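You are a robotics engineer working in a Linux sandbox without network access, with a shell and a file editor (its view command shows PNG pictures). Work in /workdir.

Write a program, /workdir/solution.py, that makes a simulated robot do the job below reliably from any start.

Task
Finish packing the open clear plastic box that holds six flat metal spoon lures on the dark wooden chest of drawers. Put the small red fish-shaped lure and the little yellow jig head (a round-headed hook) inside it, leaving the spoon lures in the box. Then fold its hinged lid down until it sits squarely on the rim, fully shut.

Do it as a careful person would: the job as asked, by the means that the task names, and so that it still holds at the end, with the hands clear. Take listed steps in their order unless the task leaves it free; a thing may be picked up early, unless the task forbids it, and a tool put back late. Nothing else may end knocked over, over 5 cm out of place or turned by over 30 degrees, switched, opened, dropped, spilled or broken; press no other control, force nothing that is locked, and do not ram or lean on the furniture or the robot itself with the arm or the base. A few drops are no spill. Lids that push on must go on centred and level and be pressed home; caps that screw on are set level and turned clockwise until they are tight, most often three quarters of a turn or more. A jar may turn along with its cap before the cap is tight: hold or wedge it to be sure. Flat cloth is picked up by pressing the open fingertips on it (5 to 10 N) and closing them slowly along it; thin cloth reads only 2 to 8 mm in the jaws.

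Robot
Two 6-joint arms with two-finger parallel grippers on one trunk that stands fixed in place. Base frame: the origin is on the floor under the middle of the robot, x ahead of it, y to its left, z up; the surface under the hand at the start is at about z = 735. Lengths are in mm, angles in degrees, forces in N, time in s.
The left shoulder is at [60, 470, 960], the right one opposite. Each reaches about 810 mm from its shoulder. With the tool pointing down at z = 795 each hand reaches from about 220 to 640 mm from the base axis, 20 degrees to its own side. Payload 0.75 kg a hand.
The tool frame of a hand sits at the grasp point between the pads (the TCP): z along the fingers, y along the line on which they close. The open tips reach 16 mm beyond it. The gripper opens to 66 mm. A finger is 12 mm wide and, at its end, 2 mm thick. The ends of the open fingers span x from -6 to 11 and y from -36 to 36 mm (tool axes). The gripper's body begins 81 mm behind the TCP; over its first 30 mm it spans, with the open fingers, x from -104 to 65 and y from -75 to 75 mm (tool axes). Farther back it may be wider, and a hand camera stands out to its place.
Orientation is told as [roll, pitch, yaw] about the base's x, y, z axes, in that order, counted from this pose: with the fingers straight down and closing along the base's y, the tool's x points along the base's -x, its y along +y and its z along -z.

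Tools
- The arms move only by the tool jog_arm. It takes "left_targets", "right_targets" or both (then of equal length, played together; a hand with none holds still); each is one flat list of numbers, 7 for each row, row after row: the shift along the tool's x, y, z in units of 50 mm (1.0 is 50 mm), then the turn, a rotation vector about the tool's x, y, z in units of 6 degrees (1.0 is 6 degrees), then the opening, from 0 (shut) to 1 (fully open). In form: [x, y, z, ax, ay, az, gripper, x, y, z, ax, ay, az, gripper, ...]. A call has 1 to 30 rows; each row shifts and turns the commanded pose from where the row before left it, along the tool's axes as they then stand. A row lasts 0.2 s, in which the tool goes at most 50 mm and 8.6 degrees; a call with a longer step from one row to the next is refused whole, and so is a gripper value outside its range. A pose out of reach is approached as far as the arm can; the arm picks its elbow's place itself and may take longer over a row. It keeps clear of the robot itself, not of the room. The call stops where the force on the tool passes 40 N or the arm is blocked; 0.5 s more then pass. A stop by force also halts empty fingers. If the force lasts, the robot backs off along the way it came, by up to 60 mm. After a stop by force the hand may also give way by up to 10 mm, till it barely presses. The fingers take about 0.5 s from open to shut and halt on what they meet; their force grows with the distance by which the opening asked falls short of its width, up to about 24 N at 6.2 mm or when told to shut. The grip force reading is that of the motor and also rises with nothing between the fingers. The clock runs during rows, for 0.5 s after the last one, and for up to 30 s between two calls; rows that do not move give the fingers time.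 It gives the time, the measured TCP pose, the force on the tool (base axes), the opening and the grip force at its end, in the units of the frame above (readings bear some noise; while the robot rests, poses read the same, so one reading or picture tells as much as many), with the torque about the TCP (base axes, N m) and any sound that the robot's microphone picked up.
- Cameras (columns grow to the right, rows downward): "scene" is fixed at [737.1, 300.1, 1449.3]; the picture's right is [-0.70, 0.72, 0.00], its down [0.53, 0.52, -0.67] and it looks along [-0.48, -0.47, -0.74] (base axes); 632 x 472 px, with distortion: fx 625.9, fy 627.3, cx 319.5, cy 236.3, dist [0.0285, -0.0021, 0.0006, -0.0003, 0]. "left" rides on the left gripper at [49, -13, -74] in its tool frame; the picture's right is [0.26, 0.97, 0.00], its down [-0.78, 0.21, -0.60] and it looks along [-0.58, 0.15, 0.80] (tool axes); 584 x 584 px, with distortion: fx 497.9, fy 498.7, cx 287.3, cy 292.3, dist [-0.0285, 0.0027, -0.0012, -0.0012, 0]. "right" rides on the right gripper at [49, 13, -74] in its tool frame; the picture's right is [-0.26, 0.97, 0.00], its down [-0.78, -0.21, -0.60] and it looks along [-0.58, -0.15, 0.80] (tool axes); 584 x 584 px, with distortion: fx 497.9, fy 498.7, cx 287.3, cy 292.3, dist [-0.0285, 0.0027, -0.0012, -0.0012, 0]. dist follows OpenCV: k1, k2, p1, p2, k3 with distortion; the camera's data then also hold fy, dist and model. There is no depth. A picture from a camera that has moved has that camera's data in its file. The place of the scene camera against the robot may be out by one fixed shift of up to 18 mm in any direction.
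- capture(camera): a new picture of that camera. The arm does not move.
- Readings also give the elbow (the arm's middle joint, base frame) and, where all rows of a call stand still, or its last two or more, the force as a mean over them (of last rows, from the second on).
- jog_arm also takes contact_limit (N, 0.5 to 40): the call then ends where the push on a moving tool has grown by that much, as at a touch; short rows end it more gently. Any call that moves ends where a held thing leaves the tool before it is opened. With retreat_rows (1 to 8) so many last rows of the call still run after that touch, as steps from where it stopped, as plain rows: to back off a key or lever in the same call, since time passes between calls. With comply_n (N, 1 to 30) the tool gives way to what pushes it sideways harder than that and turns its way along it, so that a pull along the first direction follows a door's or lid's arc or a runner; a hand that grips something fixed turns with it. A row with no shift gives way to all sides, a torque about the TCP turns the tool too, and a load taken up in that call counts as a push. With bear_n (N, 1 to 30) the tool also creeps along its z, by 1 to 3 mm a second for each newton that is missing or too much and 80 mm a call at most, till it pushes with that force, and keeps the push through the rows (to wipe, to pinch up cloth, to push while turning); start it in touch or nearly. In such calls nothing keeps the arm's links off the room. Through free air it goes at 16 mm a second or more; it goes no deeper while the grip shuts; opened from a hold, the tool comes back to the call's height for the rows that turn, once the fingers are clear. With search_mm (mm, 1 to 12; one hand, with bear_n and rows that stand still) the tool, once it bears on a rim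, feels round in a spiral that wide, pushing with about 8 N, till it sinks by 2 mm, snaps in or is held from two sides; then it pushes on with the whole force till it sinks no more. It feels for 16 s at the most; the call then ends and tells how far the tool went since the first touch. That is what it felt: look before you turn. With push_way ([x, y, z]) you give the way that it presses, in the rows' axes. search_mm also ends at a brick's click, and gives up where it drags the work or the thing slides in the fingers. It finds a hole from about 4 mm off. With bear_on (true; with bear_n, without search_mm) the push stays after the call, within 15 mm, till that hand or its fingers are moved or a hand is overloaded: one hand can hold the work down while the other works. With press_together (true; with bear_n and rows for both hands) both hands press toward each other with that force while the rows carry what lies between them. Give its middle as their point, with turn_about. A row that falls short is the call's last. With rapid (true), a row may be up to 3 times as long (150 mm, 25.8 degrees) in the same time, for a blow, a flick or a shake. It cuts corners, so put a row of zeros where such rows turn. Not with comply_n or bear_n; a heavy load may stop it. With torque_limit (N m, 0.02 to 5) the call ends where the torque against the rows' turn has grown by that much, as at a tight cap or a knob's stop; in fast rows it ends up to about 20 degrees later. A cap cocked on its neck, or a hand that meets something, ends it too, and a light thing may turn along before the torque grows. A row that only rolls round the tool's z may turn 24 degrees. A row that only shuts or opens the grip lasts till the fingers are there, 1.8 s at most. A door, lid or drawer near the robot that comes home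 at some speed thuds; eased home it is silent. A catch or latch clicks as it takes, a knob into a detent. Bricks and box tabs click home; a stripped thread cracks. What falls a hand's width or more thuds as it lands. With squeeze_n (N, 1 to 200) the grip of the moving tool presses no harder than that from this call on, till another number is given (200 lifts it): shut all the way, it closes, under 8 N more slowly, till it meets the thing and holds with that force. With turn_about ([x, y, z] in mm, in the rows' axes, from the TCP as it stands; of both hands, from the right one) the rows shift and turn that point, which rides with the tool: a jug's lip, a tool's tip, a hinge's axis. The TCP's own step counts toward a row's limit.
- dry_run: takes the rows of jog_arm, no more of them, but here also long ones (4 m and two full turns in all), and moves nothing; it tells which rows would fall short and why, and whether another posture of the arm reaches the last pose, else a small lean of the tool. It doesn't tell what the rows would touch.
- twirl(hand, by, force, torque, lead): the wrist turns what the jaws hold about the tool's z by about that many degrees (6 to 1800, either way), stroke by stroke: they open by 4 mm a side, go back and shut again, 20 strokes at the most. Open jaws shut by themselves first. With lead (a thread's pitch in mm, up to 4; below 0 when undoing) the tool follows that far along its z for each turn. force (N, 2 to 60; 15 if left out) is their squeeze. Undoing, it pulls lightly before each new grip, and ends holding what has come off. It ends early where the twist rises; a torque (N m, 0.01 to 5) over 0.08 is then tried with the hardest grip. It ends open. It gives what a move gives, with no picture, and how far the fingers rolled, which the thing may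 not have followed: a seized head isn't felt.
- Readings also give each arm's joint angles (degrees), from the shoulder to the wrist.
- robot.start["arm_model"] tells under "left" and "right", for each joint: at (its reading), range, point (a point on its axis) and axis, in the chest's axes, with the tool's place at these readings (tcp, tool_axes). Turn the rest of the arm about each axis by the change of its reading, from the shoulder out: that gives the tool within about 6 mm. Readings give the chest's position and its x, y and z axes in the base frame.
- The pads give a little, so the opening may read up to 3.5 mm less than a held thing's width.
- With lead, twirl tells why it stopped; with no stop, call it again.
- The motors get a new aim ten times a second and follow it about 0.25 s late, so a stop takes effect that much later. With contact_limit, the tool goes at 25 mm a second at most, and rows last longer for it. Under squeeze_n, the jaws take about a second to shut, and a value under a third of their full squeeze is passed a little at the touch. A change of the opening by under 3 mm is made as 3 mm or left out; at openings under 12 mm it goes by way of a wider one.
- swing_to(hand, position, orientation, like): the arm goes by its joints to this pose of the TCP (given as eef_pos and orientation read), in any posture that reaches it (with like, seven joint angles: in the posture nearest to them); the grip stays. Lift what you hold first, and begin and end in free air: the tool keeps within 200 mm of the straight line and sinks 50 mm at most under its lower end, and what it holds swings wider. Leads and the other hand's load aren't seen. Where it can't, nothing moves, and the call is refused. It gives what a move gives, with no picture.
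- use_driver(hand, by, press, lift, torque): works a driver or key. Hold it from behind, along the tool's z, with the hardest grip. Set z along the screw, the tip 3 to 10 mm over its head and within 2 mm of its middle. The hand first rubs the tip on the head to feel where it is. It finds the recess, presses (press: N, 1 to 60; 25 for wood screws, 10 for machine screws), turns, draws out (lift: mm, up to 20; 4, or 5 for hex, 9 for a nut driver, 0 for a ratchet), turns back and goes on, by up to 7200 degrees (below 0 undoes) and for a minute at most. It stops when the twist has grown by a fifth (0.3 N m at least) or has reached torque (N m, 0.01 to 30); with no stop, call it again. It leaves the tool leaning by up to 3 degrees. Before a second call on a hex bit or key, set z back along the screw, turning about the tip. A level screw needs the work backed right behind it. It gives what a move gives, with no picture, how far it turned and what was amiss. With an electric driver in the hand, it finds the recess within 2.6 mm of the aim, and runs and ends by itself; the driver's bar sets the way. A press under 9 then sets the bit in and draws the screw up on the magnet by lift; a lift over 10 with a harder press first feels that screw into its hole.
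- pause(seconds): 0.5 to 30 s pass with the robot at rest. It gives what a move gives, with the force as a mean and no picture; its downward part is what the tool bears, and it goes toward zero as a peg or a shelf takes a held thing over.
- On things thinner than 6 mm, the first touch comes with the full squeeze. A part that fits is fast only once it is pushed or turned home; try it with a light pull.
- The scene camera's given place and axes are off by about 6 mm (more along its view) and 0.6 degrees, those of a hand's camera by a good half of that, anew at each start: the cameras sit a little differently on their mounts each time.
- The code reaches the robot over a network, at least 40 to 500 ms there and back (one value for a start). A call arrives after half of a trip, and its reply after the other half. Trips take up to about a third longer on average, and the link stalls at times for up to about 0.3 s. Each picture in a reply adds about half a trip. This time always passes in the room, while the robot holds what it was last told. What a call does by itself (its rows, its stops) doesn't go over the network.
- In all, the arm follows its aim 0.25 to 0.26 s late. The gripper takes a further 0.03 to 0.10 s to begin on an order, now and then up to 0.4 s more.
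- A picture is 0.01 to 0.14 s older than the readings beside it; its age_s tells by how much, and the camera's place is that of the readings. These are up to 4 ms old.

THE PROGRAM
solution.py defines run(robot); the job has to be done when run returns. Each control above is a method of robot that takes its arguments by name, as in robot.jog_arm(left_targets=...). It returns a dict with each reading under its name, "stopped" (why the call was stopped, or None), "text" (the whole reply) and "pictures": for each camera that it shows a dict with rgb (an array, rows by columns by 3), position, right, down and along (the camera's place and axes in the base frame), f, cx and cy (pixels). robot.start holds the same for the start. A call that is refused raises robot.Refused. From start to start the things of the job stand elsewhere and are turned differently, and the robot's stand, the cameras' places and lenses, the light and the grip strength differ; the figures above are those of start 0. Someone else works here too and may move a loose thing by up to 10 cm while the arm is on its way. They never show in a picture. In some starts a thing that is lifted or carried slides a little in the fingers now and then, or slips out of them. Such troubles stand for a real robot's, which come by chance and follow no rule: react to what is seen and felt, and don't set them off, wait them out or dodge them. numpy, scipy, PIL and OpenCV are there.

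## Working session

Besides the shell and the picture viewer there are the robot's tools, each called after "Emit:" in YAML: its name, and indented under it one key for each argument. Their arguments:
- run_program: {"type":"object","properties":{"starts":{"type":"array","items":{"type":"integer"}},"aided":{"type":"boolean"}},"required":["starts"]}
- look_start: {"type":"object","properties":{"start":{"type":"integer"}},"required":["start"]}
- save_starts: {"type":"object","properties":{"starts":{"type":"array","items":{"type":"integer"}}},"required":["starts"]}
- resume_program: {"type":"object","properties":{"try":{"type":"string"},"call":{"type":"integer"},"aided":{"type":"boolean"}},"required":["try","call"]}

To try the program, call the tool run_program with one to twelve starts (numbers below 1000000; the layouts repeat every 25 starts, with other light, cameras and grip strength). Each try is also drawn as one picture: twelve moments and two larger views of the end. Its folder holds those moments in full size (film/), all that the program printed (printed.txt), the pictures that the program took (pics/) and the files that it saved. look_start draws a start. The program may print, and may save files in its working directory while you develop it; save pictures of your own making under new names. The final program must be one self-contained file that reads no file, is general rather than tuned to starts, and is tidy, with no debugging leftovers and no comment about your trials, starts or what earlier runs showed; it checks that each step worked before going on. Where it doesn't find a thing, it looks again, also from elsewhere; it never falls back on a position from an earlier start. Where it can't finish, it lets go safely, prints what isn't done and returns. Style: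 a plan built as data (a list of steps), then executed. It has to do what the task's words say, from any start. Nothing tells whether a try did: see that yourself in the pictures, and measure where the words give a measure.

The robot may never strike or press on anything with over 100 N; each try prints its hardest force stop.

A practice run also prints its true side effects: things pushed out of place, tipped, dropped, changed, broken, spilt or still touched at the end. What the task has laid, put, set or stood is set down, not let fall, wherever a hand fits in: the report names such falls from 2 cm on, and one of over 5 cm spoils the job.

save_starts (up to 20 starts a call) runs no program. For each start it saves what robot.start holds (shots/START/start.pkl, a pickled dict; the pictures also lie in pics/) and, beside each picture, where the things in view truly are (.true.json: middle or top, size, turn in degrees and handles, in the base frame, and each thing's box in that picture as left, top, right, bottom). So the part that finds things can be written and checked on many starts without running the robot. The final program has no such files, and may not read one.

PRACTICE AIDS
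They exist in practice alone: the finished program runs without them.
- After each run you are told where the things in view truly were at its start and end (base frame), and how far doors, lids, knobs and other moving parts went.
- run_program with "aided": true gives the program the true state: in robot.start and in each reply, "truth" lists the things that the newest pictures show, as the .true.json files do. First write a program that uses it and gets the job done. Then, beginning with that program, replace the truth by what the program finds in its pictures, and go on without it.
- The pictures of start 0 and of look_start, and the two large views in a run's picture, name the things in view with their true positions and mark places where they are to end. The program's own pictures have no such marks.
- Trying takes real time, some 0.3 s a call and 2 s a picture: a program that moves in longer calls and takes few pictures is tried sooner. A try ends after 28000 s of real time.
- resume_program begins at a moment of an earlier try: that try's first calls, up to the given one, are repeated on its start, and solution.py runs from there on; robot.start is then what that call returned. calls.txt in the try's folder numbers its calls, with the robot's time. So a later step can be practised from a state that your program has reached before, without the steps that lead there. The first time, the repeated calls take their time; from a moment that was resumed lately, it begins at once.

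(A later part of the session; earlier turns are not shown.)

```bash
cd /workdir && cat src/i_job.py
```

```text
class Job:
    """What is known of the scene, and the actions that the plan is made of."""

    def __init__(self, robot):
        self.robot = robot
        self.arms = {hand: Arm(robot, hand) for hand in ("left", "right")}
        self.box, self.last_seen, self.laid, self.lid_moved = None, {}, set(), False

    # Moving about

    def move(self, arm, goal, stride=35.0):
        """Takes an arm to joint angles by a clear way, with the other arm out of it."""
        if goal is None:
            raise Trouble(f"the {arm.hand} hand cannot reach where it has to go")
        if self.other(arm).pose()[0][1] * arm.side > -300:
            self.park(self.other(arm))
        arm.travel(plan_route(arm, self.box, goal), stride)

    def park(self, arm):
        goal = arm.solve(np.array([300, 350 * arm.side, TABLE + 290]), tool_axes(0))
        arm.travel(plan_route(arm, self.box, goal), 40)

    def withdraw(self, arm):
        """Lifts a hand straight up until it and its load are above the box's walls."""
        place, axes = arm.pose()
        height = TABLE + CARRY_LEVEL - lowest_point(axes, np.vstack([fingers(arm.width), arm.load]))
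        goal = raised(arm, place, axes, height)
        if goal is not None and height > place[2] + 3:
            arm.travel([goal], 20)
        if not arm.in_step:
            arm.take_over()

    def other(self, arm):
        return self.arms["right" if arm.hand == "left" else "left"]

    def arm_for(self, place):
        """The arm on that side of the box."""
        return self.arms["left" if place[1] > self.box.origin[1] + 20 else "right"]

    def lid_arm(self):
        return self.arms["left" if self.box.origin[1] > 0 else "right"]

    # Looking

    def scene(self):
        return View(self.robot.capture(camera="scene")["pictures"]["scene"])

    def calibrate(self, hand):
        """Finds where the camera sits on the hand, from its own fingers against the wall."""
        arm = self.arms[hand]
        arm.take_over()
        for yaw, pitch in ((0, 50), (25 * arm.side, 40), (0, 25)):
            arm.travel([arm.solve(np.array([300, 210 * arm.side, TABLE + 315]), tool_axes(yaw, pitch))], 40)
            shots = []
            for opening in (FULL_WIDTH / 2, FULL_WIDTH):
                arm.set_jaws(opening)
                shots.append((arm.look(), opening))
            mount = fit_mount(shots, *arm.mount)
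            if mount:
                arm.mount = mount
                return self.park(arm)
        raise Trouble("the fingers do not show plainly")

    def view_box(self, arm, settled=True):
        """Looks into the open box with an empty hand and takes over where it stands; gives the view and the fit."""
        box, arm.opening = self.box, FULL_WIDTH
        for turn, distance in ((-20, 340), (0, 380), (-40, 320), (15, 420)):
            self.move(arm, plan_view(arm, box, box.world([15, 0, 25]), distance, box.yaw + turn * arm.side))
            view = arm.look()
            guess = find_spoons(view, box.origin)
            fit = guess and fit_open_box(view, guess, settled)
            if fit:
                box.follow(view, fit)
                return view, fit
            if guess:
                box.origin = guess["origin"]
        raise Trouble("the open box does not show")

    def find_box(self):
        """Finds the box, and learns from it how far each hand's true pose is from its readings."""
        def glances():
            yield from (View(self.robot.start["pictures"][hand]) for hand in self.arms if self.box is None)
            for x, y in ((450, -80), (450, 80), (450, -240), (450, 240), (350, -80), (350, 80)):
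                arm = self.arms["left" if y > 0 else "right"]
                self.move(arm, plan_view(arm, None, np.array([x, y, TABLE]), 400, 0))
                yield arm.look()

        overview = find_spoons(self.scene()) or find_spoons(View(self.robot.start["pictures"]["scene"]))
        guess = overview or next(filter(None, map(find_spoons, glances())), None)
        if guess is None:
            raise Trouble("no box with spoon lures shows")
        box = self.box = Box(guess["origin"], guess["yaw"], 100.0)
        fits, yaws = {}, [overview["yaw"]] * 8 if overview else []
        for arm in (self.arms["right"], self.arms["left"]):
            fits[arm] = self.view_box(arm, settled=False)
            yaws.append(box.yaw)
        box.yaw = azimuth(sum(map(heading, yaws)))
        for arm, (view, fit) in fits.items():
            twist = box.axes @ fit["camera"].axes @ view.axes.T
            lever = view.axes @ arm.mount[1].T @ arm.mount[0]
            camera = view.place - lever + twist @ lever
            arm.twist, arm.rise = twist @ arm.twist, arm.rise + TABLE + fit["camera"].place[2] - camera[2]
            box.origin = np.r_[(camera - box.axes @ fit["camera"].place)[:2], TABLE]

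    def confirm_box(self, arm):
        """Whether the spoons that show past the hand's load lie where they should; small errors are taken up."""
        box, shifts = self.box, []
        for stripe in find_stripes(arm.look(), TABLE + SPOON_TOP):
            row = box.world(STRIPES[:3] if stripe["gold"] else STRIPES[3:])
            shifts.append(min(stripe["place"] - row, key=np.linalg.norm))
        small = [shift for shift in shifts if np.linalg.norm(shift) < 13]
        if 2 * len(small) < len(shifts):
            return False
        box.origin = box.origin + np.sum(small, axis=0) / (len(small) + 0.5)
        return True

    def sights(self, view, lure, doubt=4.0):
        """What the view shows of the lure in and round the box."""
        return [sight for sight in find_lure(view, lure, TABLE + lure.radius + 2, doubt)
                if sight["miss"] < (1.6 if self.box.holds(sight["place"]) else 1.2)
                and np.linalg.norm(sight["place"] - self.box.origin) < 400]

    def search(self, lure):
        """Finds the lure with a hand's camera; gives the arm, the view and the sighting."""
        def spots():
            if lure in self.last_seen:
                yield self.last_seen.pop(lure), 250
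            yield from ((sight["place"], 250) for sight in self.sights(self.scene(), lure, 8.0)[:2])
            for x, y in ((-10, 170), (-70, -200), (-60, 0), (70, 170), (-60, -290), (20, -170), (-70, 200)):
                yield self.box.world([x, y, 0]), 330

        for spot, distance in spots():
            arm = self.arm_for(spot)
            arm.opening = FULL_WIDTH
            for _ in range(3):
                self.move(arm, plan_view(arm, self.box, spot, distance, self.box.yaw - 15 * arm.side))
                view = arm.look()
                sights = self.sights(view, lure)
                if not sights:
                    break
                sight = sights[0]
                near = distance < 300 and np.linalg.norm(sight["place"] - spot) < 60 and arm is self.arm_for(sight["place"])
                if self.box.holds(sight["place"]) or near and sight["whole"] and (sight["plain"] > 0.45 or distance < 240):
                    self.last_seen[lure] = sight["place"]
                    return arm, view, sight
                spot, distance, arm = sight["place"], 210 if near else 250, self.arm_for(sight["place"])
        raise Unseen(f"the {lure.name} does not show")

    def track(self, arm, lure, sight):
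        """Looks at the lure again from close by."""
        found = [s for s in find_lure(arm.look(), lure, sight["place"][2], 2.5) if s["miss"] < 1.6]
        if not found:
            raise Trouble(f"the {lure.name} is out of sight")
        fresh = min(found, key=lambda s: np.linalg.norm(s["place"] - sight["place"]))
        self.last_seen[lure] = fresh["place"]
        if fresh["plain"] < 0.5:
            fresh["yaw"] = sight["yaw"]
        if np.linalg.norm(fresh["place"] - sight["place"]) > 18 or abs(wrap(fresh["yaw"] - sight["yaw"])) > 14:
            raise Trouble(f"the {lure.name} is not where it was")
        return fresh

    # Packing

    def holder(self, lure):
        """The arm that has the lure in its jaws, if any. Jaws that have lost it are opened."""
        for arm in self.arms.values():
            if arm.grip and arm.grip.lure is lure:
                if -6.5 < arm.width - 2 * lure.radius < 4:
                    return arm
                self.last_seen[lure] = np.r_[arm.pose()[0][:2], TABLE]
                arm.let_go()
        return None

    def pick(self, lure):
        """Takes the lure up, watching it all the way down; nothing is done if it is held or packed already."""
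        if self.holder(lure):
            return
        arm, view, sight = self.search(lure)
        if self.box.holds(sight["place"]):
            return
        self.laid.discard(lure)
        axes = plan_grip(arm, self.box, lure, sight, find_clutter(view, sight["place"]))
        if axes is None:
            raise Trouble(f"no clear grip on the {lure.name}")

        def goal(gap):
            return arm.reach(grip_place(lure, sight, axes)[0] - gap * axes[:, 2], axes)

        arm.opening = lure.opening
        self.move(arm, goal(HOVER))
        sight = self.track(arm, lure, sight)
        arm.settle(goal(32), 3.0)
        sight = self.track(arm, lure, sight)
        for _ in range(4):
            arm.settle(goal(9), 2.0, 10)
            landed = arm.lower(goal(0)) > 2.5
            sight = self.track(arm, lure, sight)
            place, now = arm.pose()
            off = (sight["place"] - place) @ now - PAD
            if abs(off[0]) < 0.5 * lure.radius and abs(off[1]) < 5 and off[2] < (7 if landed else 3.5):
                break
        else:
            raise Trouble(f"the fingers do not come to the {lure.name}")
        droop = np.clip(sight["place"][2] - TABLE - lure.radius, -6, 12)
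        arm.grip = Grip(lure, (PAD + off) * [1, 0, 1], now.T @ rot([0, 0, sight["yaw"]]), arm.angles, droop)
        arm.set_jaws(0.0)
        if self.holder(lure):
            arm.travel([goal(25)], 8, learn=False)
            self.withdraw(arm)
        if not self.holder(lure):
            raise Trouble(f"the {lure.name} is not in the jaws")

    def put(self, lure):
        """Carries the held lure over the box, lowers it to the floor and lets go."""
        arm, box = self.holder(lure), self.box
        if arm is None:
            return

        def check_held():
            if not self.holder(lure):
                raise Trouble(f"the {lure.name} has left the jaws")

        def goal(lift):
            return arm.reach(box.world(place + (lift + arm.grip.droop) * UP), box.axes @ axes)

        for looked_again in (False, True):
            plan = plan_release(arm, box, lure, arm.grip.centre, arm.grip.turn)[1]
            if plan is None:
                raise Trouble(f"no room for the {lure.name} within reach")
            place, axes = plan
            self.move(arm, goal(CARRY_LEVEL - RELEASE_LEVEL), 25)
            check_held()
            if self.confirm_box(arm) or looked_again:
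                break
            self.view_box(self.other(arm))
            check_held()
        drop = last_drop(place, axes, arm.load, fingers(lure.release))
        for lift, tolerance in ((CARRY_LEVEL - RELEASE_LEVEL - 8, 3.0), (9, 2.0)):
            arm.settle(goal(lift), tolerance, 12)
            check_held()
        if arm.lower(goal(-drop)) > drop + 8:
            raise Trouble(f"the {lure.name} does not get down to the box's floor")
        check_held()
        arm.let_go()
        self.laid.add(lure)
        self.last_seen[lure] = box.world(place * [1, 1, 0])
        self.withdraw(arm)

    def check_packed(self, lure):
        """Sees the lure lie in the box; one that was set down there and is hidden must show nowhere else."""
        box = self.box
        sights = [sight for sight in self.sights(self.view_box(self.lid_arm())[0], lure) if box.holds(sight["place"])]
        try:
            sight = sights[0] if sights else self.search(lure)[2]
        except Unseen:
            if lure in self.laid:
                return print(f"The {lure.name} was set down in the box and shows nowhere outside it.")
            raise
        self.last_seen[lure] = sight["place"]
        if not box.holds(sight["place"]):
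            raise Trouble(f"the {lure.name} lies outside the box")
        box.packed[lure] = box.local(sight["place"]), sight["yaw"] - box.yaw

    # Shutting

    def view_lid(self):
        """Finds the lid's angle once it has been moved."""
        box, arm = self.box, self.lid_arm()
        arm.opening = FULL_WIDTH
        for turn, distance in ((-20, 320), (0, 360), (-40, 300)):
            self.move(arm, plan_view(arm, box, box.world([5, 0, 40]), distance, box.yaw + turn * arm.side))
            view = arm.look()
            if find_spoons(view, box.origin):
                return self.view_box(arm)
            fit = fit_lowered_lid(view, box.origin, box.yaw)
            if fit:
                return box.follow(view, fit)
        raise Trouble("the lid does not show")

    def fold_lid(self):
        """Reaches over the lid with shut fingers and draws it down along its arc."""
        box, arm = self.box, self.lid_arm()
        if self.lid_moved:
            self.view_lid()
        if box.angle < 20:
            return
        side = 40.0 * arm.side
        behind = on_lid([LID_SPAN[1] - 12, side, 28], box.angle)
        arm.opening = 0.0
        self.move(arm, plan_touch(arm, box, np.r_[behind[:2], HINGE[2] + TAB_END + 25]))
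        arc = [on_lid([110 + angle / 12, side * min(1, angle / 60), 8 + angle / 25], angle)
               for angle in np.linspace(box.angle - 5, 8, 16)]
        arm.clicked, self.lid_moved = False, True
        arm.travel([plan_touch(arm, box, point) for point in [behind] + arc], 9)
        if len(find_stripes(arm.look(), TABLE + SPOON_TOP)) > 1:
            raise Trouble("the lid has not come down")
        box.angle = 3.0

    def press_lid(self):
        """Presses on the lid just inside its front edge, a little harder each time, until the catch clicks."""
        box, arm = self.box, self.lid_arm()
        spot = on_lid([117, 0, 0], 0)
        arm.opening = 0.0
        if arm.pose()[0][2] > TABLE + 120:
            self.move(arm, plan_touch(arm, box, spot + 50 * UP))
        arm.settle(plan_touch(arm, box, spot + 24 * UP), 2.5)
        arm.lower(plan_touch(arm, box, spot + 10 * UP))
        for _ in range(14):
            if arm.clicked or arm.force[2] > 34:
                break
            arm.nudge(-3 * UP)
        arm.travel([plan_touch(arm, box, spot + 60 * UP)], 15, learn=False)

    def check_shut(self):
        """The lid is shut if its catch has clicked and it is seen to lie level on the box."""
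        self.view_lid()
        if self.box.angle > 8:
            raise Trouble(f"the lid stands open by {self.box.angle:.0f} degrees")
        if not self.lid_arm().clicked:
            raise Trouble("the catch has not clicked")

    # Ending

    def put_back(self):
        """Lays whatever a hand still holds down where it was taken from."""
        for arm in self.arms.values():
            if arm.grip and self.holder(arm.grip.lure):
                place, axes = arm.pose(arm.grip.source)
                self.move(arm, arm.reach(place - HOVER * axes[:, 2], axes), 25)
                arm.settle(arm.reach(place + 9 * UP, axes), 2.0, 12)
                arm.lower(arm.grip.source)
                arm.let_go()

    def clear_hands(self):
        for arm in self.arms.values():
            self.withdraw(arm)
            self.park(arm)

    def back_off(self):
        for arm in self.arms.values():
            self.withdraw(arm)


# Each step: what it is for, how often it may be tried, and its actions; an action raises Trouble if its check fails.
PLAN = [
    ("measure the left hand's camera", 2, [(Job.calibrate, "left")]),
    ("measure the right hand's camera", 2, [(Job.calibrate, "right")]),
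    ("find the box", 3, [(Job.find_box,)]),
    ("put the red lure into the box", 8, [(Job.pick, CRANKBAIT), (Job.put, CRANKBAIT), (Job.check_packed, CRANKBAIT)]),
    ("put the jig head into the box", 8, [(Job.pick, JIG), (Job.put, JIG), (Job.check_packed, JIG)]),
    ("shut the lid", 3, [(Job.fold_lid,), (Job.press_lid,), (Job.check_shut,)]),
]
ENDING = [
    ("let go of what is held", 3, [(Job.put_back,)]),
    ("take the hands away", 3, [(Job.clear_hands,)]),
]


def attempt(job, aim, tries, actions):
    """Carries out one step, backing off and starting it anew when something goes wrong; tells whether it worked."""
    for number in range(tries):
        try:
            if number:
                job.back_off()
            for action, *arguments in actions:
                action(job, *arguments)
            return True
        except (Trouble, job.robot.Refused) as trouble:
            print(f"Trying to {aim}: {trouble}.")
    return False


def run(robot):
    job = Job(robot)
    undone = list(itertools.dropwhile(lambda step: attempt(job, *step), PLAN))
    undone += [step for step in ENDING if not attempt(job, *step)]
    if undone:
        print("Not done:", "; ".join(aim for aim, _, _ in undone))
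    else:
        print("Done: both lures are in the box and its lid is shut.")
```

```bash
cd /workdir && cat src/c_view.py src/d_hand.py src/e_box.py
```

```text
class View:
    """One undistorted picture with a pinhole camera; axes has the columns right, down, along."""

    def __init__(self, picture):
        self.focal = np.array([picture["f"], picture.get("fy", picture["f"])], float)
        self.centre = np.array([picture["cx"], picture["cy"]], float)
        self.place = np.array(picture["position"], float)
        axes = np.array([picture["right"], picture["down"], picture["along"]], float).T
        self.axes = Rotation.from_matrix(axes).as_matrix()
        lens = np.array([[self.focal[0], 0, self.centre[0]], [0, self.focal[1], self.centre[1]], [0, 0, 1]])
        rgb = np.ascontiguousarray(picture["rgb"][:, :, :3]).astype(np.float32)
        self.size = np.array(rgb.shape[1::-1])
        maps = cv2.initUndistortRectifyMap(lens, np.array(picture.get("dist", np.zeros(5)), float), None, lens,
                                           tuple(int(n) for n in self.size), cv2.CV_32FC1)
        rgb = cv2.remap(rgb, *maps, cv2.INTER_LINEAR, borderMode=cv2.BORDER_REPLICATE)
        self.rgb = cv2.GaussianBlur(rgb, (0, 0), 0.8)
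        self.free = np.ones(rgb.shape[:2], np.uint8)

    def moved(self, place, axes):
        """The same picture, taken to come from another pose."""
        other = copy.copy(self)
        other.place, other.axes = place, axes
        return other

    def project(self, points):
        local = (np.asarray(points, float) - self.place) @ self.axes
        return local[..., :2] / np.maximum(local[..., 2:], 1.0) * self.focal + self.centre

    def ray(self, pixels):
        flat = (np.asarray(pixels, float) - self.centre) / self.focal
        return np.concatenate([flat, np.ones_like(flat[..., :1])], -1) @ self.axes.T

    def on_plane(self, pixels, height):
        ray = self.ray(pixels)
        return self.place + ray * (height - self.place[2]) / np.minimum(ray[..., 2:], -0.05)

    def sample(self, image, pixels):
        grid = np.asarray(pixels, np.float32).reshape(-1, pixels.shape[-2], 2)
        values = cv2.remap(image, grid, None, cv2.INTER_LINEAR, borderMode=cv2.BORDER_REPLICATE)
        return values.reshape(pixels.shape[:-1] + image.shape[2:])

    def shows(self, pixels, margin=3):
        """Which pixels lie inside the picture and are not covered by the hand's own fingers."""
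        inside = np.all((pixels >= margin) & (pixels < self.size - margin), -1)
        x, y = np.moveaxis(np.clip(pixels, 0, self.size - 1).astype(int), -1, 0)
        return inside & (self.free[y, x] > 0)

    def redness(self):
        r, g, _ = cv2.split(self.rgb)
        return (r - g) / (r + g + 20)

    def yellowness(self):
        r, g, b = cv2.split(self.rgb)
        return (np.minimum(r, g) - b) / (np.minimum(r, g) + b + 30)


def blobs(mask, least):
    """Pixel coordinates of each connected patch of the mask."""
    count, labels, stats, _ = cv2.connectedComponentsWithStats(mask.astype(np.uint8), connectivity=4)
    for label in range(1, count):
        x, y, w, h, area = stats[label]
        if area >= least:
            rows, columns = np.nonzero(labels[y:y + h, x:x + w] == label)
            yield np.c_[columns + x, rows + y].astype(float)


def footprint(points):
    """Middle, long axis, length and width of the ellipse that matches a level patch of points."""
    middle = points.mean(0)
    spread, axes = np.linalg.eigh(np.cov((points - middle)[:, :2].T))
    width, length = 4 * np.sqrt(np.maximum(spread, 0))
    return middle, np.r_[axes[:, 1], 0.0], length, width


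def find_edges(view, image, pixels, normals, reach, falling=False):
    """Shift along each normal to the best edge within reach, and that edge's strength."""
    steps = np.arange(-reach - 1, reach + 1.01, 0.5)
    tangents = normals @ [[0, 1], [-1, 0]]
    line = pixels[:, None] + normals[:, None] * steps[:, None]
    profile = sum(view.sample(image, line + side * tangents[:, None]) for side in (-2, 0, 2)) / 3
    slope = (profile[:, 2:] - profile[:, :-2]).reshape(len(pixels), len(steps) - 2, -1)
    slope = np.maximum(-slope[..., 0], 0) if falling else np.linalg.norm(slope, axis=-1)
    steps = steps[1:-1]
    peak = (slope[:, 1:-1] >= slope[:, :-2]) & (slope[:, 1:-1] > slope[:, 2:])
    best = 1 + np.argmax(peak * np.sqrt(slope[:, 1:-1]) * np.exp(-0.5 * (steps[1:-1] / reach) ** 2), 1)
    before, at, after = (slope[np.arange(len(pixels)), best + k] for k in (-1, 0, 1))
    fine = np.clip(0.25 * (after - before) / np.maximum(2 * at - before - after, 1e-6), -0.5, 0.5)
    return steps[best] + fine, at * peak.any(1)


def edge_samples(view, segments, spacing=10.0):
    """Points along 3-D segments, about a spacing of pixels apart, with their normals in the picture."""
    points, normals, owners = [], [], []
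    for index, (a, b) in enumerate(segments):
        span = np.diff(view.project([a, b]), axis=0)[0]
        count = int(np.clip(np.linalg.norm(span) / spacing, 2, 40))
        points.append(a + (b - a) * ((np.arange(count) + 0.5) / count)[:, None])
        normals.append(np.tile(np.array([span[1], -span[0]]) / max(np.linalg.norm(span), 1e-6), (count, 1)))
        owners += [index] * count
    return np.vstack(points), np.vstack(normals), np.array(owners)


def find_stripes(view, height):
    """The red stripes of the spoon lures: pixel, place at the given height, and whether the blade is gold."""
    red, yellow, found = view.redness(), view.yellowness(), []
    green = np.ascontiguousarray(view.rgb[:, :, 1])
    chroma = view.rgb[:, :, 0] - green
    for level in (90, 70, 55, 42, 30):
        for pixels in blobs((chroma > level) & (red > level / 330) & (view.free > 0), 8):
            if len(pixels) > 6000 or not view.shows(pixels, 2).all():
                continue
            middle, axis, length, width = footprint(view.on_plane(pixels, height))
            if not (14 < length < 32 and width < 9 and length > 2.2 * width):
                continue
            along = np.linspace(-5, 5, 5)[:, None] * axis
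            across = np.cross(UP, axis) * 5
            core, left, right = (view.project(middle + along + k * across) for k in (0, 1, -1))
            flank = [view.sample(green, side).mean() for side in (left, right)]
            if min(flank) < 1.05 * view.sample(green, core).mean() or max(flank) < 1.25 * view.sample(green, core).mean():
                continue
            if all(np.linalg.norm(middle - other["place"]) > 12 for other in found):
                gold = view.sample(yellow, np.vstack([left, right])).mean() > 0.16
                found.append(dict(pixel=view.project(middle), place=middle, axis=axis, gold=gold, length=length))
    return found


def finger_edges(width):
    """The fingers' outline as the hand's camera sees it (tool frame), and a point inside the finger for each edge."""
    edges, inner = [], []
    for side in (1, -1):
        front, back, outer, shank, heel = (np.array([x, side * (width / 2 + y), z]) for x, y, z in (
            (8.85, 0, 16), (-1.25, 0, 16), (8.85, 2.2, 16), (16.2, 17.6, -20), (-17.7, 4.6, -30)))
        for a, b, trim in ((outer, shank, 0.03), (front, back, 0.12), (back, heel, 0.03)):
            edges.append((a + (b - a) * trim, b - (b - a) * trim))
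            inner.append([3, side * (width / 2 + 3), -5])
    return edges, np.array(inner)


def finger_points(width):
    """Corners of one finger's cross-sections from the tip to the rail (tool frame, the finger on the +y side)."""
    sections = ((16, -1.5, 9, 0, 2.5), (0, -7, 13.5, 1.5, 9.5), (-20, -14.5, 20, 3.5, 18),
                (-45, -24, 32, 5, 29), (-62, -24, 32, 5, 36), (-81, -22, 28, 5, 40))
    return np.array([[[x, width / 2 + y, z] for x in (x0, x1) for y in (y0, y1)] for z, x0, x1, y0, y1 in sections])


def fit_mount(shots, place, axes):
    """Pose of a hand's camera in the tool frame, from the fingers' outline in (view, width) pairs; None if unclear."""
    def outline(view, width, shift):
        camera = view.moved(place + shift[:3], rot(shift[3:]) @ axes)
        edges, inner = finger_edges(width)
        points, normals, owners = edge_samples(camera, edges, 6.0)
        pixels = camera.project(points)
        normals *= np.sign(((camera.project(inner)[owners] - pixels) * normals).sum(1))[:, None]
        seen = np.all((pixels > 8) & (pixels < view.size - 8), 1)
        return points[seen], pixels[seen], normals[seen]

    greys = [np.log(view.rgb.mean(2) + 30) for view, _ in shots]
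    sideways = np.arange(-9, 9.1, 0.75)
    grid = np.array(list(itertools.product(sideways, sideways, np.arange(-12, 12.1, 2)))) @ axes.T
    score = -np.linalg.norm(grid, axis=1) * 1e-3
    for (view, width), grey in zip(shots, greys):
        points, _, normals = outline(view, width, np.zeros(6))
        pixels = view.moved(place, axes).project(points[::2] - grid[:, None])
        step = view.sample(grey, pixels - 3 * normals[::2]) - view.sample(grey, pixels + 3 * normals[::2])
        score += np.clip(step, -0.2, 0.6).mean(1)
    shift = np.r_[grid[np.argmax(score)], 0, 0, 0]
    for reach in (6, 3, 2):
        marks = []
        for (view, width), grey in zip(shots, greys):
            points, pixels, normals = outline(view, width, shift)
            offset, strength = find_edges(view, grey, pixels, normals, reach, falling=True)
            marks.append((view, points, pixels + normals * offset[:, None], normals, strength > 0.04))

        def misses(x):
            return np.concatenate([((view.moved(place + x[:3], rot(x[3:]) @ axes).project(points) - pixels) * normals)
                                   .sum(1)[good] for view, points, pixels, normals, good in marks])

        shift = least_squares(lambda x: np.r_[misses(x), x / [4, 4, 4, 0.15, 0.15, 0.15]], shift, loss="soft_l1").x
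    share = np.sum(np.abs(misses(shift)) < 1.5) / sum(len(mark[1]) for mark in marks)
    return (place + shift[:3], rot(shift[3:]) @ axes) if share > 0.65 else None


def mask_fingers(view, mount, width):
    """Marks the part of a hand camera's picture that its own fingers cover."""
    camera = view.moved(*mount)
    for side in (1, -1):
        sections = finger_points(width)[:4] * [1, side, 1]
        for pair in zip(sections, sections[1:]):
            hull = cv2.convexHull(np.clip(camera.project(np.vstack(pair)), -4000, 4000).astype(np.int32))
            cv2.fillConvexPoly(view.free, hull, 0)
    view.free = cv2.erode(view.free, np.ones((7, 7), np.uint8))


# The box's frame: origin under its middle on the chest's top, x toward the hinge, y along the hinge, z up.
BOX_HALF = np.array([63.0, 88.0])
BOX_HEIGHT, BOX_WALL = 50.0, 3.0
HINGE = np.array([65.0, 0.0, 52.0])
LID_SPAN, LID_HALF_THICKNESS, TAB_END, TAB_HALF = (4.3, 129.8), 1.0, 144.0, 19.0
SPOON_TOP, SPOON_PITCH, SPOON_ROW = 9.5, 35.0, 40.0
STRIPES = np.array([[x * SPOON_PITCH, y * SPOON_ROW + 6, SPOON_TOP] for y in (-1, 1) for x in (-1, 0, 1)])


def spoon_distance(points):
    """Level distance from points (box frame) to the nearest spoon's blade; below zero over a blade."""
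    x, y = np.abs(points[..., 0]), np.abs(np.abs(points[..., 1]) - SPOON_ROW)
    return np.hypot(np.minimum(x, np.abs(x - SPOON_PITCH)), np.maximum(y - 12.5, 0)) - 9.5


def lid_axes(angle):
    """Columns: out from the hinge along the lid, along the hinge, and out of the lid's top face."""
    c, s = np.cos(np.radians(angle)), np.sin(np.radians(angle))
    return np.array([[-c, 0, s], [0, 1, 0], [s, 0, c]])


def on_lid(points, angle):
    return HINGE + np.asarray(points, float) @ lid_axes(angle).T


def lid_edges(eye, angle):
    """The lid's silhouette from the eye (box frame), as segments in the lid's frame."""
    eye, half, edges = (eye - HINGE) @ lid_axes(angle), LID_HALF_THICKNESS, []
    near = half * np.sign(eye[2])
    low, high = LID_SPAN
    for s, y0, y1, outward in ((low, -80, 80, -1), (high, -85, -TAB_HALF - 3, 1), (high, TAB_HALF + 3, 85, 1),
                               (TAB_END, 3 - TAB_HALF, TAB_HALF - 3, 1)):
        t = -near if (eye[0] - s) * outward > 0 else near
        edges.append((np.array([s, y0, t]), np.array([s, y1, t])))
    for y in (-BOX_HALF[1], BOX_HALF[1]):
        t = -near if (eye[1] - y) * y > 0 else near
        edges.append((np.array([low + 3, y, t]), np.array([high - 3, y, t])))
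    return edges


def lid_outline(camera, angle, spacing=9.0):
    """Visible points of the lid's silhouette (lid frame) with their pixels and normals."""
    edges = [on_lid(edge, angle) for edge in lid_edges(camera.place, angle)]
    points, normals, _ = edge_samples(camera, edges, spacing)
    pixels = camera.project(points)
    seen = camera.shows(pixels, 5) & ((points - camera.place) @ camera.axes[:, 2] > 20)
    return ((points - HINGE) @ lid_axes(angle))[seen], pixels[seen], normals[seen]


def find_spoons(view, near=None):
    """Place and heading of the box as its spoons give them, with the spoons (box frame) and their pixels; or None.

    Where the spoons in view fit in more than one way, the place that is closest to near is taken.
    """
    stripes = find_stripes(view, TABLE + SPOON_TOP)
    places = np.array([stripe["place"] for stripe in stripes]).reshape(-1, 3)
    gold, best = [stripe["gold"] for stripe in stripes], (2.2, None)
    for i, j in itertools.combinations(range(len(stripes)), 2):
        for a, b in itertools.permutations(range(len(STRIPES)), 2):
            seen, known = places[j] - places[i], STRIPES[b] - STRIPES[a]
            scale = np.linalg.norm(seen) / np.linalg.norm(known)
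            if gold[i] != (a < 3) or gold[j] != (b < 3) or not 0.8 < scale < 1.25:
                continue
            turn = rot([0, 0, azimuth(seen) - azimuth(known)])
            apart = np.linalg.norm(places[:, None] - places[i] - scale * (STRIPES - STRIPES[a]) @ turn.T, axis=2)
            pairs = [(k, n) for k, n in enumerate(apart.argmin(1)) if apart[k, n] < 11 and gold[k] == (n < 3)
                     and abs(stripes[k]["axis"] @ turn[:, 1]) > 0.9]
            score = sum(1 - apart[k, n] / 40 for k, n in pairs)
            if near is not None:
                score -= min(0.4, np.linalg.norm(places[i] - scale * turn @ STRIPES[a] - near) / 100)
            if score > best[0] and len({n < 3 for _, n in pairs}) == 2:
                best = score, pairs
    if best[1] is None:
        return None
    seen, spoons = places[[k for k, _ in best[1]]], STRIPES[[n for _, n in best[1]]]
    yaw = np.angle(np.vdot((spoons - spoons.mean(0)) @ [1, 1j, 0], (seen - seen.mean(0)) @ [1, 1j, 0]), deg=True)
    origin = seen.mean(0) - rot([0, 0, yaw]) @ spoons.mean(0)
    return dict(origin=origin, yaw=yaw, spoons=spoons, pixels=view.project(seen))


def fit_lid(view, guess, angles, doubt):
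    """The camera's pose in the box's frame and the lid's angle, from the lid's outline and any spoons in the guess.

    angles: the lid angles to start from; doubt: how far the guess may be off sideways and in height (mm),
    in tilt and in heading (degrees), and how far the spoons may be off their places (mm). None if nothing fits.
    """
    turn = rot([0, 0, guess["yaw"]])
    place, axes = (view.place - guess["origin"]) @ turn, turn.T @ view.axes
    spoon_pixels = 0.5 + doubt[4] * view.focal[0] / np.linalg.norm(place)
    image = np.sqrt(view.rgb)

    def camera(x):
        return view.moved(place + x[:3], rot(x[3:6]) @ axes)

    def spoon_misses(x):
        return np.r_[(camera(x).project(guess["spoons"]) - guess["pixels"]).ravel() / spoon_pixels,
                     x[:6] / np.array(doubt)[[0, 0, 1, 2, 2, 3]]]

    def refine(x):
        angle = x[6]
        for reach in (16, 10, 6, 3):
            points, pixels, normals = lid_outline(camera(x), x[6])
            if len(points) < 20:
                return None
            offset, strength = find_edges(view, image, pixels, normals, reach)
            targets, weight = pixels + normals * offset[:, None], np.minimum(strength / 0.5, 1) * (strength > 0.1)

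            def edge_misses(x):
                return ((camera(x).project(on_lid(points, x[6])) - targets) * normals).sum(1)

            x = least_squares(lambda x: np.r_[spoon_misses(x), edge_misses(x) * weight / (0.5 * reach), (x[6] - angle) / 8],
                              x, loss="cauchy").x
        hits = (np.abs(edge_misses(x)) < 1.5) & (weight > 0)
        return dict(camera=camera(x), angle=float(x[6]), support=weight @ hits) if hits.mean() > 0.7 else None

    start = least_squares(spoon_misses, np.zeros(6), loss="soft_l1").x
    return best_fit(refine(np.r_[start, angle]) for angle in angles)


def best_fit(fits):
    return max(filter(None, fits), key=lambda fit: fit["support"], default=None)


def fit_open_box(view, guess, settled):
    """The fit of an open box; settled tells that the hand's pose has been corrected and the spoons may have moved."""
    return fit_lid(view, guess, range(70, 113, 6), (80, 6, 1.5, 20, 1.5) if settled else (80, 10, 4, 20, 0.3))


def fit_lowered_lid(view, origin, yaw):
    """The fit of a lid that hides the spoons, on a box that stands near the origin."""
    guesses = [dict(origin=origin + (x, y, 0), yaw=yaw, spoons=np.zeros((0, 3)), pixels=np.zeros((0, 2)))
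               for x, y in ((0, 0), (-9, -9), (-9, 9), (9, -9), (9, 9))]
    return best_fit(fit_lid(view, guess, (0, 15), (10, 3, 1.5, 4, 0)) for guess in guesses)
```

```bash
cd /workdir && cat src/f_lure.py src/g_room.py src/h_plan.py
```

```text
def red_signal(view):
    r, g, b = cv2.split(view.rgb)
    return (r - g) * (np.abs(b - g) < 0.45 * (r - g))


def yellow_signal(view):
    r, g, b = cv2.split(view.rgb)
    return np.minimum(r, g) - b - np.maximum(g - r, 0) - 2 * np.maximum(r - 1.5 * g, 0)


class Lure:
    """A lure's shape. Its frame has the origin where it is gripped and x toward the hook."""

    def __init__(self, name, signal, profile, trim, keel, slant, wire=()):
        around = np.radians(np.arange(0, 360, 15))
        self.name, self.signal, self.slant = name, signal, slant
        self.body = np.vstack([np.c_[np.full(len(around), x), r * np.cos(around), r * np.sin(around)]
                               for x, r in profile])
        self.radius, self.length = self.body[:, 2].max(), np.ptp(self.body[:, 0])
        self.opening, self.release = 2 * self.radius + 17, 2 * self.radius + 7
        self.wire = np.array(wire, float)
        self.hull = np.vstack([self.body[::6], trim])
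        self.keel = np.c_[keel, np.zeros(len(keel))]


# trim: the ends of lip and hook; keel: where it rests; slant: how far off square the jaws may be.
CRANKBAIT = Lure("red lure", red_signal, [(-22, 2), (-17.3, 6.3), (-3.2, 9.2), (12, 8.2), (32.8, 3.3), (38, 1.3)],
                 trim=[(-37, -7, -5), (-37, 7, -5), (51, -5, 0), (51, 5, 0)],
                 keel=[(-14, 0), (-3, 0), (8, 0), (19, 0)], slant=12)
JIG = Lure("jig head", yellow_signal, [(-5.65 * np.cos(a), 5.65 * np.sin(a)) for a in np.linspace(0, np.pi, 13)],
           trim=[(17, 0, -1), (30, -13, -2), (30, 13, -2), (35, 0, -2)],
           keel=[(-3, 0), (3, 0), (20, 0), (29, -11), (29, 11)], slant=36,
           wire=[(8, 0, -1), (27, 0, -2), (33, 3.3, -2), (34, 9, -2), (29.5, 13, -2), (21, 12, -2)])
COMPASS = np.array([heading(a)[:2] for a in range(0, 360, 10)]).T


def fit_body(view, lure, pixels, height, doubt):
    """Place and heading of a lure whose outline matches a patch of pixels; None if the patch has another shape."""
    extents = pixels @ COMPASS
    ends = pixels[extents.argmax(0)]
    extents = extents.max(0) + 0.3
    seen = np.all([view.shows(ends + step, 1) for step in 2 * COMPASS.T[::9]], 0)
    if seen.mean() < 0.55:
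        return None
    middle, axis, _, _ = footprint(view.on_plane(pixels, height))
    pixel_mm = np.linalg.norm(middle - view.place) / view.focal[0]

    def misses(x):
        outline = view.project(x[:3] + lure.body @ rot([0, 0, x[3]]).T)
        return ((outline @ COMPASS).max(0) - extents)[seen]

    headings = [0.0] if len(lure.wire) else [azimuth(axis), azimuth(-axis)]
    fit = min((least_squares(lambda x: np.r_[misses(x) / 3, (x[2] - height) / doubt, (x[3] - yaw) / 60],
                             np.r_[middle, yaw], loss="soft_l1") for yaw in headings), key=lambda fit: fit.cost)
    miss = np.percentile(np.abs(misses(fit.x)), 80) * pixel_mm / (0.07 * lure.radius + 0.9 * pixel_mm)
    miss = np.hypot(miss, (fit.x[2] - height) / (4 * doubt + 5))
    return dict(place=fit.x[:3], yaw=fit.x[3], miss=miss, whole=seen.all()) if miss < 3 else None


def find_hook(view, wire, place):
    """Heading of the thin dark hook that leaves a jig's ball, and how plainly it shows (0 to 1)."""
    grey, best = np.log(view.rgb[:, :, 1] + 15), (0.0, 0.0)
    yaws = np.arange(0, 360, 2.0)
    turns = Rotation.from_euler("z", yaws[:, None], degrees=True).as_matrix()
    for side in (1, -1):
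        points, normals = [], []
        for a, b in zip(wire * [1, side, 1], wire[1:] * [1, side, 1]):
            points.append(np.linspace(a, b, int(np.linalg.norm(b - a) / 1.2), endpoint=False))
            normals.append(np.tile(np.cross(UP, unit(b - a)), (len(points[-1]), 1)))
        line = np.vstack(points) + np.arange(-3, 3.1, 0.75)[:, None, None] * np.vstack(normals)
        pixels = view.project(place + np.einsum("tij,knj->ktni", turns, line))
        profile = view.sample(grey, pixels)
        ridge = (np.minimum(profile[:-6], profile[6:]) - profile[3:-3]).max(0)
        score = (np.clip(ridge / 0.25, -0.3, 1) * view.shows(pixels[4])).mean(1)
        best = max(best, (score.max(), yaws[score.argmax()]))
    return best[1], best[0]


def find_lure(view, lure, height, doubt):
    """Everything in the picture that has the lure's colour, shape and size at about that height, best first."""
    signal, found, tried = lure.signal(view) * view.free, [], np.zeros(view.free.shape, bool)
    for level in (85, 60, 42):
        for pixels in blobs(signal > level, 10):
            x, y = pixels.astype(int).T
            _, _, length, width = footprint(view.on_plane(pixels, height))
            if tried[y, x].any() or not (0.45 < length / lure.length < 1.9 and 1 < width / lure.radius < 4):
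                continue
            edge = 0.45 * np.percentile(signal[y, x], 60)
            labels = cv2.connectedComponents((signal > edge).astype(np.uint8), connectivity=4)[1]
            patch = labels == np.bincount(labels[y, x], labels[y, x] > 0).argmax()
            tried |= patch
            sight = fit_body(view, lure, np.argwhere(patch)[:, ::-1].astype(float), height, doubt)
            if sight:
                sight["plain"] = 1.0
                if len(lure.wire):
                    sight["yaw"], sight["plain"] = find_hook(view, lure.wire, sight["place"])
                found.append(sight)
    return sorted(found, key=lambda sight: sight["miss"] - sight["plain"])


def find_clutter(view, place):
    """Spots round a lure on green paper where something else shows, each with a weight; dark grey counts most."""
    span = np.arange(-60, 60.1, 2.0)
    spots = place + np.stack(np.meshgrid(span, span, [0.0]), -1)[:, :, 0]
    pixels = view.project(spots)
    r, g, b = cv2.split(view.sample(view.rgb, pixels))
    green, shown = g / (r + b + 10), view.shows(pixels)
    paper = np.percentile(green[20:41, 20:41], 75)
    other = cv2.morphologyEx((shown & (green < paper - 0.09) & (paper > 0.54)).astype(np.uint8), cv2.MORPH_OPEN,
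                             np.ones((5, 5), np.uint8)) > 0
    return spots[other], np.where((g < 90) & (r < 1.15 * g), 1.0, 0.3)[other]


def block_points(x, y, z, spacing=17.0):
    """Points on the faces of a block given by its three spans."""
    grid = np.stack(np.meshgrid(*(np.linspace(a, b, int((b - a) / spacing) + 2) for a, b in (x, y, z))), -1)
    return np.unique(np.vstack([grid.take(end, axis).reshape(-1, 3) for axis in range(3) for end in (0, -1)]), axis=0)


def block_distance(points, low, high):
    x, y, z = (np.maximum(np.maximum(low[k] - points[..., k], points[..., k] - high[k]), 0) for k in range(3))
    return np.sqrt(x * x + y * y + z * z)


# The gripper behind its fingers (tool frame): rail, long bracket and wrist; and the camera's housing (camera frame).
HAND_BODY = np.vstack([block_points((-28, 44), (-75, 75), (-111, -79)), block_points((-120, -30), (-26, 26), (-145, -92)),
                       block_points((-35, 35), (-35, 35), (-235, -111), 36)])
CAMERA_BODY = block_points((-25, 25), (-22, 22), (-26, 0), 12)


def fingers(width):
    """Points on both fingers (tool frame)."""
    sections = finger_points(width)
    finger = np.vstack([np.linspace(a, b, 3, endpoint=False).reshape(-1, 3) for a, b in zip(sections, sections[1:])])
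    return np.vstack([finger, finger * [1, -1, 1]])


def hand_shape(arm, width, load=()):
    """Points of the whole hand with what it holds (tool frame), and the berth that each of them should get."""
    points = np.vstack([fingers(width), HAND_BODY, arm.mount[0] + CAMERA_BODY @ arm.mount[1].T])
    berth = np.r_[5.0 + 0.065 * np.linalg.norm(points, axis=1), np.full(len(load), 5.0)]
    return np.vstack([points, np.reshape(load, (-1, 3))]), berth


def lowest_point(axes, points):
    return float((points @ axes[2]).min())


class Box:
    """Where the box stands, how far its lid is open, and the place and heading (box frame) of lures seen in it."""

    def __init__(self, origin, yaw, angle):
        self.origin, self.yaw, self.angle, self.packed = np.array(origin, float), yaw, angle, {}

    @property
    def axes(self):
        return rot([0, 0, self.yaw])

    def world(self, points):
        return self.origin + np.asarray(points, float) @ self.axes.T

    def local(self, points):
        return (np.asarray(points, float) - self.origin) @ self.axes

    def holds(self, place):
        return bool(np.all(np.abs(self.local(place)[:2]) < BOX_HALF - BOX_WALL))

    def follow(self, view, fit):
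        """Takes over place, heading and lid angle from a fit in a view."""
        self.yaw, self.angle = rotvec(view.axes @ fit["camera"].axes.T)[2], fit["angle"]
        self.origin = np.r_[(view.place - self.axes @ fit["camera"].place)[:2], TABLE]

    def room(self, places, axes, shape):
        """By how much (mm) a hand at these places keeps more than its berth from all that it must not touch.

        That is the walls, the lid, the packed lures, the robot's own plate and the unseen space behind the box.
        """
        points = np.asarray(places)[..., None, :] + shape[0] @ axes.T
        local, far = self.local(points), 2000.0
        flat = (local - HINGE) @ lid_axes(self.angle)
        beside = np.maximum(np.abs(local[..., 0]) - BOX_HALF[0], np.abs(local[..., 1]) - BOX_HALF[1])
        gaps = [np.hypot(np.maximum(np.maximum(beside, -BOX_WALL - beside), 0), np.maximum(local[..., 2] - BOX_HEIGHT, 0)),
                block_distance(flat, [0, -BOX_HALF[1], -1.5], [LID_SPAN[1], BOX_HALF[1], 1.5]),
                block_distance(flat, [0, -TAB_HALF, -1.5], [TAB_END, TAB_HALF, 1.5]),
                block_distance(points, [-far, -far, -far], [210, far, 845]),
                block_distance(local, [175, -far, -far], [far, far, 200])]
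        gaps += [block_distance((local - place) @ rot([0, 0, yaw]), lure.body.min(0), lure.body.max(0))
                 for lure, (place, yaw) in self.packed.items()]
        return (np.min(gaps, 0) - shape[1]).min(-1)


PAD = np.array([3.3, 0.0, 8.5])  # where a lure's axis should lie between the fingertips (tool frame)
FINGERTIP = np.array([3.8, 0.0, 16.0])
HOVER = 70.0  # a grasp is approached from this far back along the fingers
CARRY_LEVEL, RELEASE_LEVEL, CLUTTER_LEVEL = 72.0, 10.0, 42.0  # heights of the hand's lowest point over the table


def cheapest(options, judge):
    """The least (cost, result) of (base cost, option) pairs; judge(option, budget) gives (extra cost, result) or None."""
    best = (np.inf, None)
    for cost, option in sorted(options, key=lambda pair: pair[0]):
        if cost >= best[0]:
            break
        verdict = judge(option, best[0] - cost)
        if verdict and cost + verdict[0] < best[0]:
            best = cost + verdict[0], verdict[1]
    return best


def crowding(room):
    """Cost of a clearance: nothing with room to spare, and forbidding when over 3 mm of the berth are lost."""
    return np.where(room > -3, 1.5 * np.maximum(0, 7 - room) + 6 * np.maximum(0, -room), np.inf)


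def plan_view(arm, box, target, distance, yaw):
    """Joint angles from which the hand's camera sees the target from about that distance and heading."""
    shape = hand_shape(arm, FULL_WIDTH)

    def judge(option, _):
        turn, pitch, roll, extra = option
        axes = tool_axes(yaw + turn, pitch, roll)
        place = target - axes @ (arm.mount[0] + (distance + extra) * arm.mount[1] @ unit([0, -0.18, 1]))
        angles = arm.solve(place, axes) if box is None or box.room(place, axes, shape) > 12 else None
        return None if angles is None else (0, angles)

    options = itertools.product((0, -20, 20, -40, 40), (0, 10, 20, -10), (0, -10, 10, -20, 20), (0, 40, 80))
    return cheapest([(np.abs(option) @ [0.3, 1, 1, 0.2], option) for option in options], judge)[1]


def plan_release(arm, box, lure, centre, turn):
    """Cost and tool pose (box frame) for setting down a lure held at a centre and turn (tool frame).

    The lure is to lie as level as may be and between the spoons, where it will not roll.
    """
    body, lift = centre + lure.body[::5] @ turn.T, (CARRY_LEVEL - RELEASE_LEVEL) * UP
    shape = hand_shape(arm, lure.release, centre + lure.hull @ turn.T)
    yaw, pitch, roll = np.array(list(itertools.product(range(-180, 180, 10), range(-36, 37, 6), range(-18, 19, 9)))).T
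    axes = Rotation.from_euler("ZXY", np.c_[yaw, roll, -pitch], degrees=True).as_matrix() @ DOWN
    middle = axes @ centre
    height = RELEASE_LEVEL - (axes[:, 2] @ np.vstack([body, fingers(lure.release)]).T).min(1)
    spots = np.array(list(itertools.product(np.arange(-8, 5) * SPOON_PITCH / 6, range(-35, 57, 7), [0])))
    places = spots + np.c_[-middle[:, :2], height][:, None]
    keel = spots[:, None] + (lure.keel @ turn.T @ axes.transpose(0, 2, 1))[:, None]
    perch = (np.clip(9 - spoon_distance(keel), 0, 12) + 0.1 * np.maximum(-keel[..., 1], 0)).mean(-1)
    fall = height + middle[:, 2] - RELEASE_LEVEL - lure.radius
    wrist_turn = np.abs(wrap(yaw + box.yaw - azimuth(box.origin - arm.shoulder)))
    costs = 0.3 * np.abs(pitch) + 0.5 * np.abs(roll) + 0.02 * wrist_turn + 1.5 * fall + 0.15 * fall ** 2
    costs = costs[:, None] + 3 * perch
    reach = np.linalg.norm(box.world(places - WRIST_LENGTH * axes[:, None, :, 2]) - arm.shoulder, axis=-1)
    costs[reach > WRIST_REACH - 6] = np.inf

    def judge(k, budget):
        turned, extra, room = box.axes @ axes[k], costs[k] - costs[k].min(), np.full(len(spots), 99.0)
        for every, share in ((7, 0), (1, 0), (2, 0.3), (2, 0.6), (2, 1)):
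            live = extra + crowding(room) < budget
            if not live.any():
                return None
            room[live] = np.minimum(room[live], box.room(box.world(places[k, live] + share * lift), turned,
                                                         [part[::every] for part in shape]))
        extra = extra + crowding(room)
        for n in np.argsort(extra)[:3]:
            ends = box.world(places[k, n] + [-7 * UP, lift])
            if extra[n] < budget and all(arm.solve(end, turned) is not None for end in ends):
                return extra[n], (places[k, n], axes[k])
        return None

    return cheapest(zip(costs.min(1), range(len(axes))), judge)


def last_drop(place, axes, load, tips):
    """How far the hand may sink from a pose (box frame): its load onto what is below, its tips clear of the spoons."""
    load, tips = place + load @ axes.T, place + tips @ axes.T
    gaps = np.r_[load[:, 2] - np.interp(spoon_distance(load), [-2, 4], [SPOON_TOP, BOX_WALL]) - 1,
                 tips[:, 2] - np.interp(spoon_distance(tips), [6, 11], [SPOON_TOP, BOX_WALL + 2]) - 2]
    return float(np.clip(gaps.min(), -2, 7))


def grip_place(lure, sight, axes):
    """Tool place that has the lure between the pads, and how far it stays back to keep a fingertip off the ground."""
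    back = max(0.0, -lowest_point(axes, fingers(lure.opening) - PAD) - lure.radius - 0.8)
    return sight["place"] - axes @ (PAD + [0, 0, back]), back


def plan_grip(arm, box, lure, sight, clutter):
    """Tool axes for taking the lure across its axis, clear of what lies round it and fit for setting it down."""
    shape, (spots, weights) = hand_shape(arm, lure.opening), clutter

    @functools.cache
    def release_cost(flip, pitch):
        return plan_release(arm, box, lure, PAD, tool_axes(flip, pitch).T)[0] if lure.length > 3 * lure.radius else 0.0

    def judge(option, budget):
        flip, slant, pitch, roll = option
        axes = tool_axes(sight["yaw"] + flip + slant, pitch, roll)
        place, back = grip_place(lure, sight, axes)
        cost = 4 * back + crowding(box.room(place - np.outer([0, 35, HOVER], axes[:, 2]), axes, shape).min())
        if len(spots):
            low = place + shape[0] @ axes.T
            gaps = np.linalg.norm(spots[:, None, :2] - low[low[:, 2] < TABLE + 36, :2], axis=2).min(1)
            cost += 0.03 * weights @ np.maximum(0, 10 - gaps)
        if cost >= budget or back > 4 or any(arm.solve(place - gap * axes[:, 2], axes) is None for gap in (-4, HOVER + 8)):
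            return None
        return cost + min(release_cost(flip, pitch), 300), axes

    outward = azimuth(sight["place"] - arm.shoulder)
    options = itertools.product((0, 180), np.linspace(-lure.slant, lure.slant, 7), range(-24, 25, 8), range(-15, 16, 5))
    return cheapest([(12 * (slant / lure.slant) ** 2 + 0.4 * abs(pitch) + abs(roll)
                      + 0.04 * abs(wrap(sight["yaw"] + flip - outward)), (flip, slant, pitch, roll))
                     for flip, slant, pitch, roll in options], judge)[1]


def raised(arm, place, axes, height):
    """Joint angles for a pose lifted to a height, drawn in toward the shoulder as far as the reach demands."""
    inward = unit((arm.shoulder - place) * [1, 1, 0])
    for pull in range(0, 121, 10):
        angles = arm.solve(np.r_[place[:2], max(height, place[2])] + pull * inward, axes)
        if angles is not None:
            return angles
    return None


def plan_route(arm, box, goal):
    """Joint goals that lead to the goal clear of the box and above what lies on the table, as low as may be."""
    if box is None:
        return [goal]
    shape = hand_shape(arm, max(arm.width, arm.opening), arm.load)
    (a, a_axes), (b, b_axes) = arm.pose(), arm.pose(goal)
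    back = (a + b) / 2 - 70 * box.axes[:, 0]

    def room(angles):
        place, axes = arm.pose(angles)
        return min(place[2] + lowest_point(axes, shape[0]) - TABLE - CLUTTER_LEVEL, box.room(place, axes, shape), 8.0)

    needed, best = min(room(arm.angles), room(goal)) - 1.5, (-np.inf, None)
    for lift in (0, 30, 60, 100, 150, 200):
        height = min(a[2], b[2]) + lift
        for middle in ([], [(a, b_axes)], [(b, a_axes)], [(back, a_axes), (back, b_axes)]):
            route = [raised(arm, *pose, height) for pose in [(a, a_axes), *middle, (b, b_axes)]] + [goal]
            if any(via is None for via in route):
                continue
            least = min(room(angles) for p, q in zip([arm.angles] + route, route)
                        for angles in np.linspace(p, q, int(np.abs(q - p) @ [0.9, 0.9, 0.7, 0.3, 0.3, 0.2]) + 2))
            if least >= needed:
                return route
            best = max(best, (least, route), key=lambda pair: pair[0])
    if best[0] < needed - 8:
        raise Trouble(f"no clear way for the {arm.hand} hand")
    return best[1]


def plan_touch(arm, box, point):
    """Joint angles that put the shut fingertips at a point of the box's frame, as upright as the reach allows."""
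    point = box.world(point)
    tipping = np.cross(unit((point - arm.shoulder) * [1, 1, 0]), UP)
    for lean in range(0, 46):
        axes = rot(lean * tipping) @ tool_axes(box.yaw)
        angles = arm.solve(point - axes @ FINGERTIP, axes)
        if angles is not None:
            return angles
    raise Trouble("the lid is out of reach")
```

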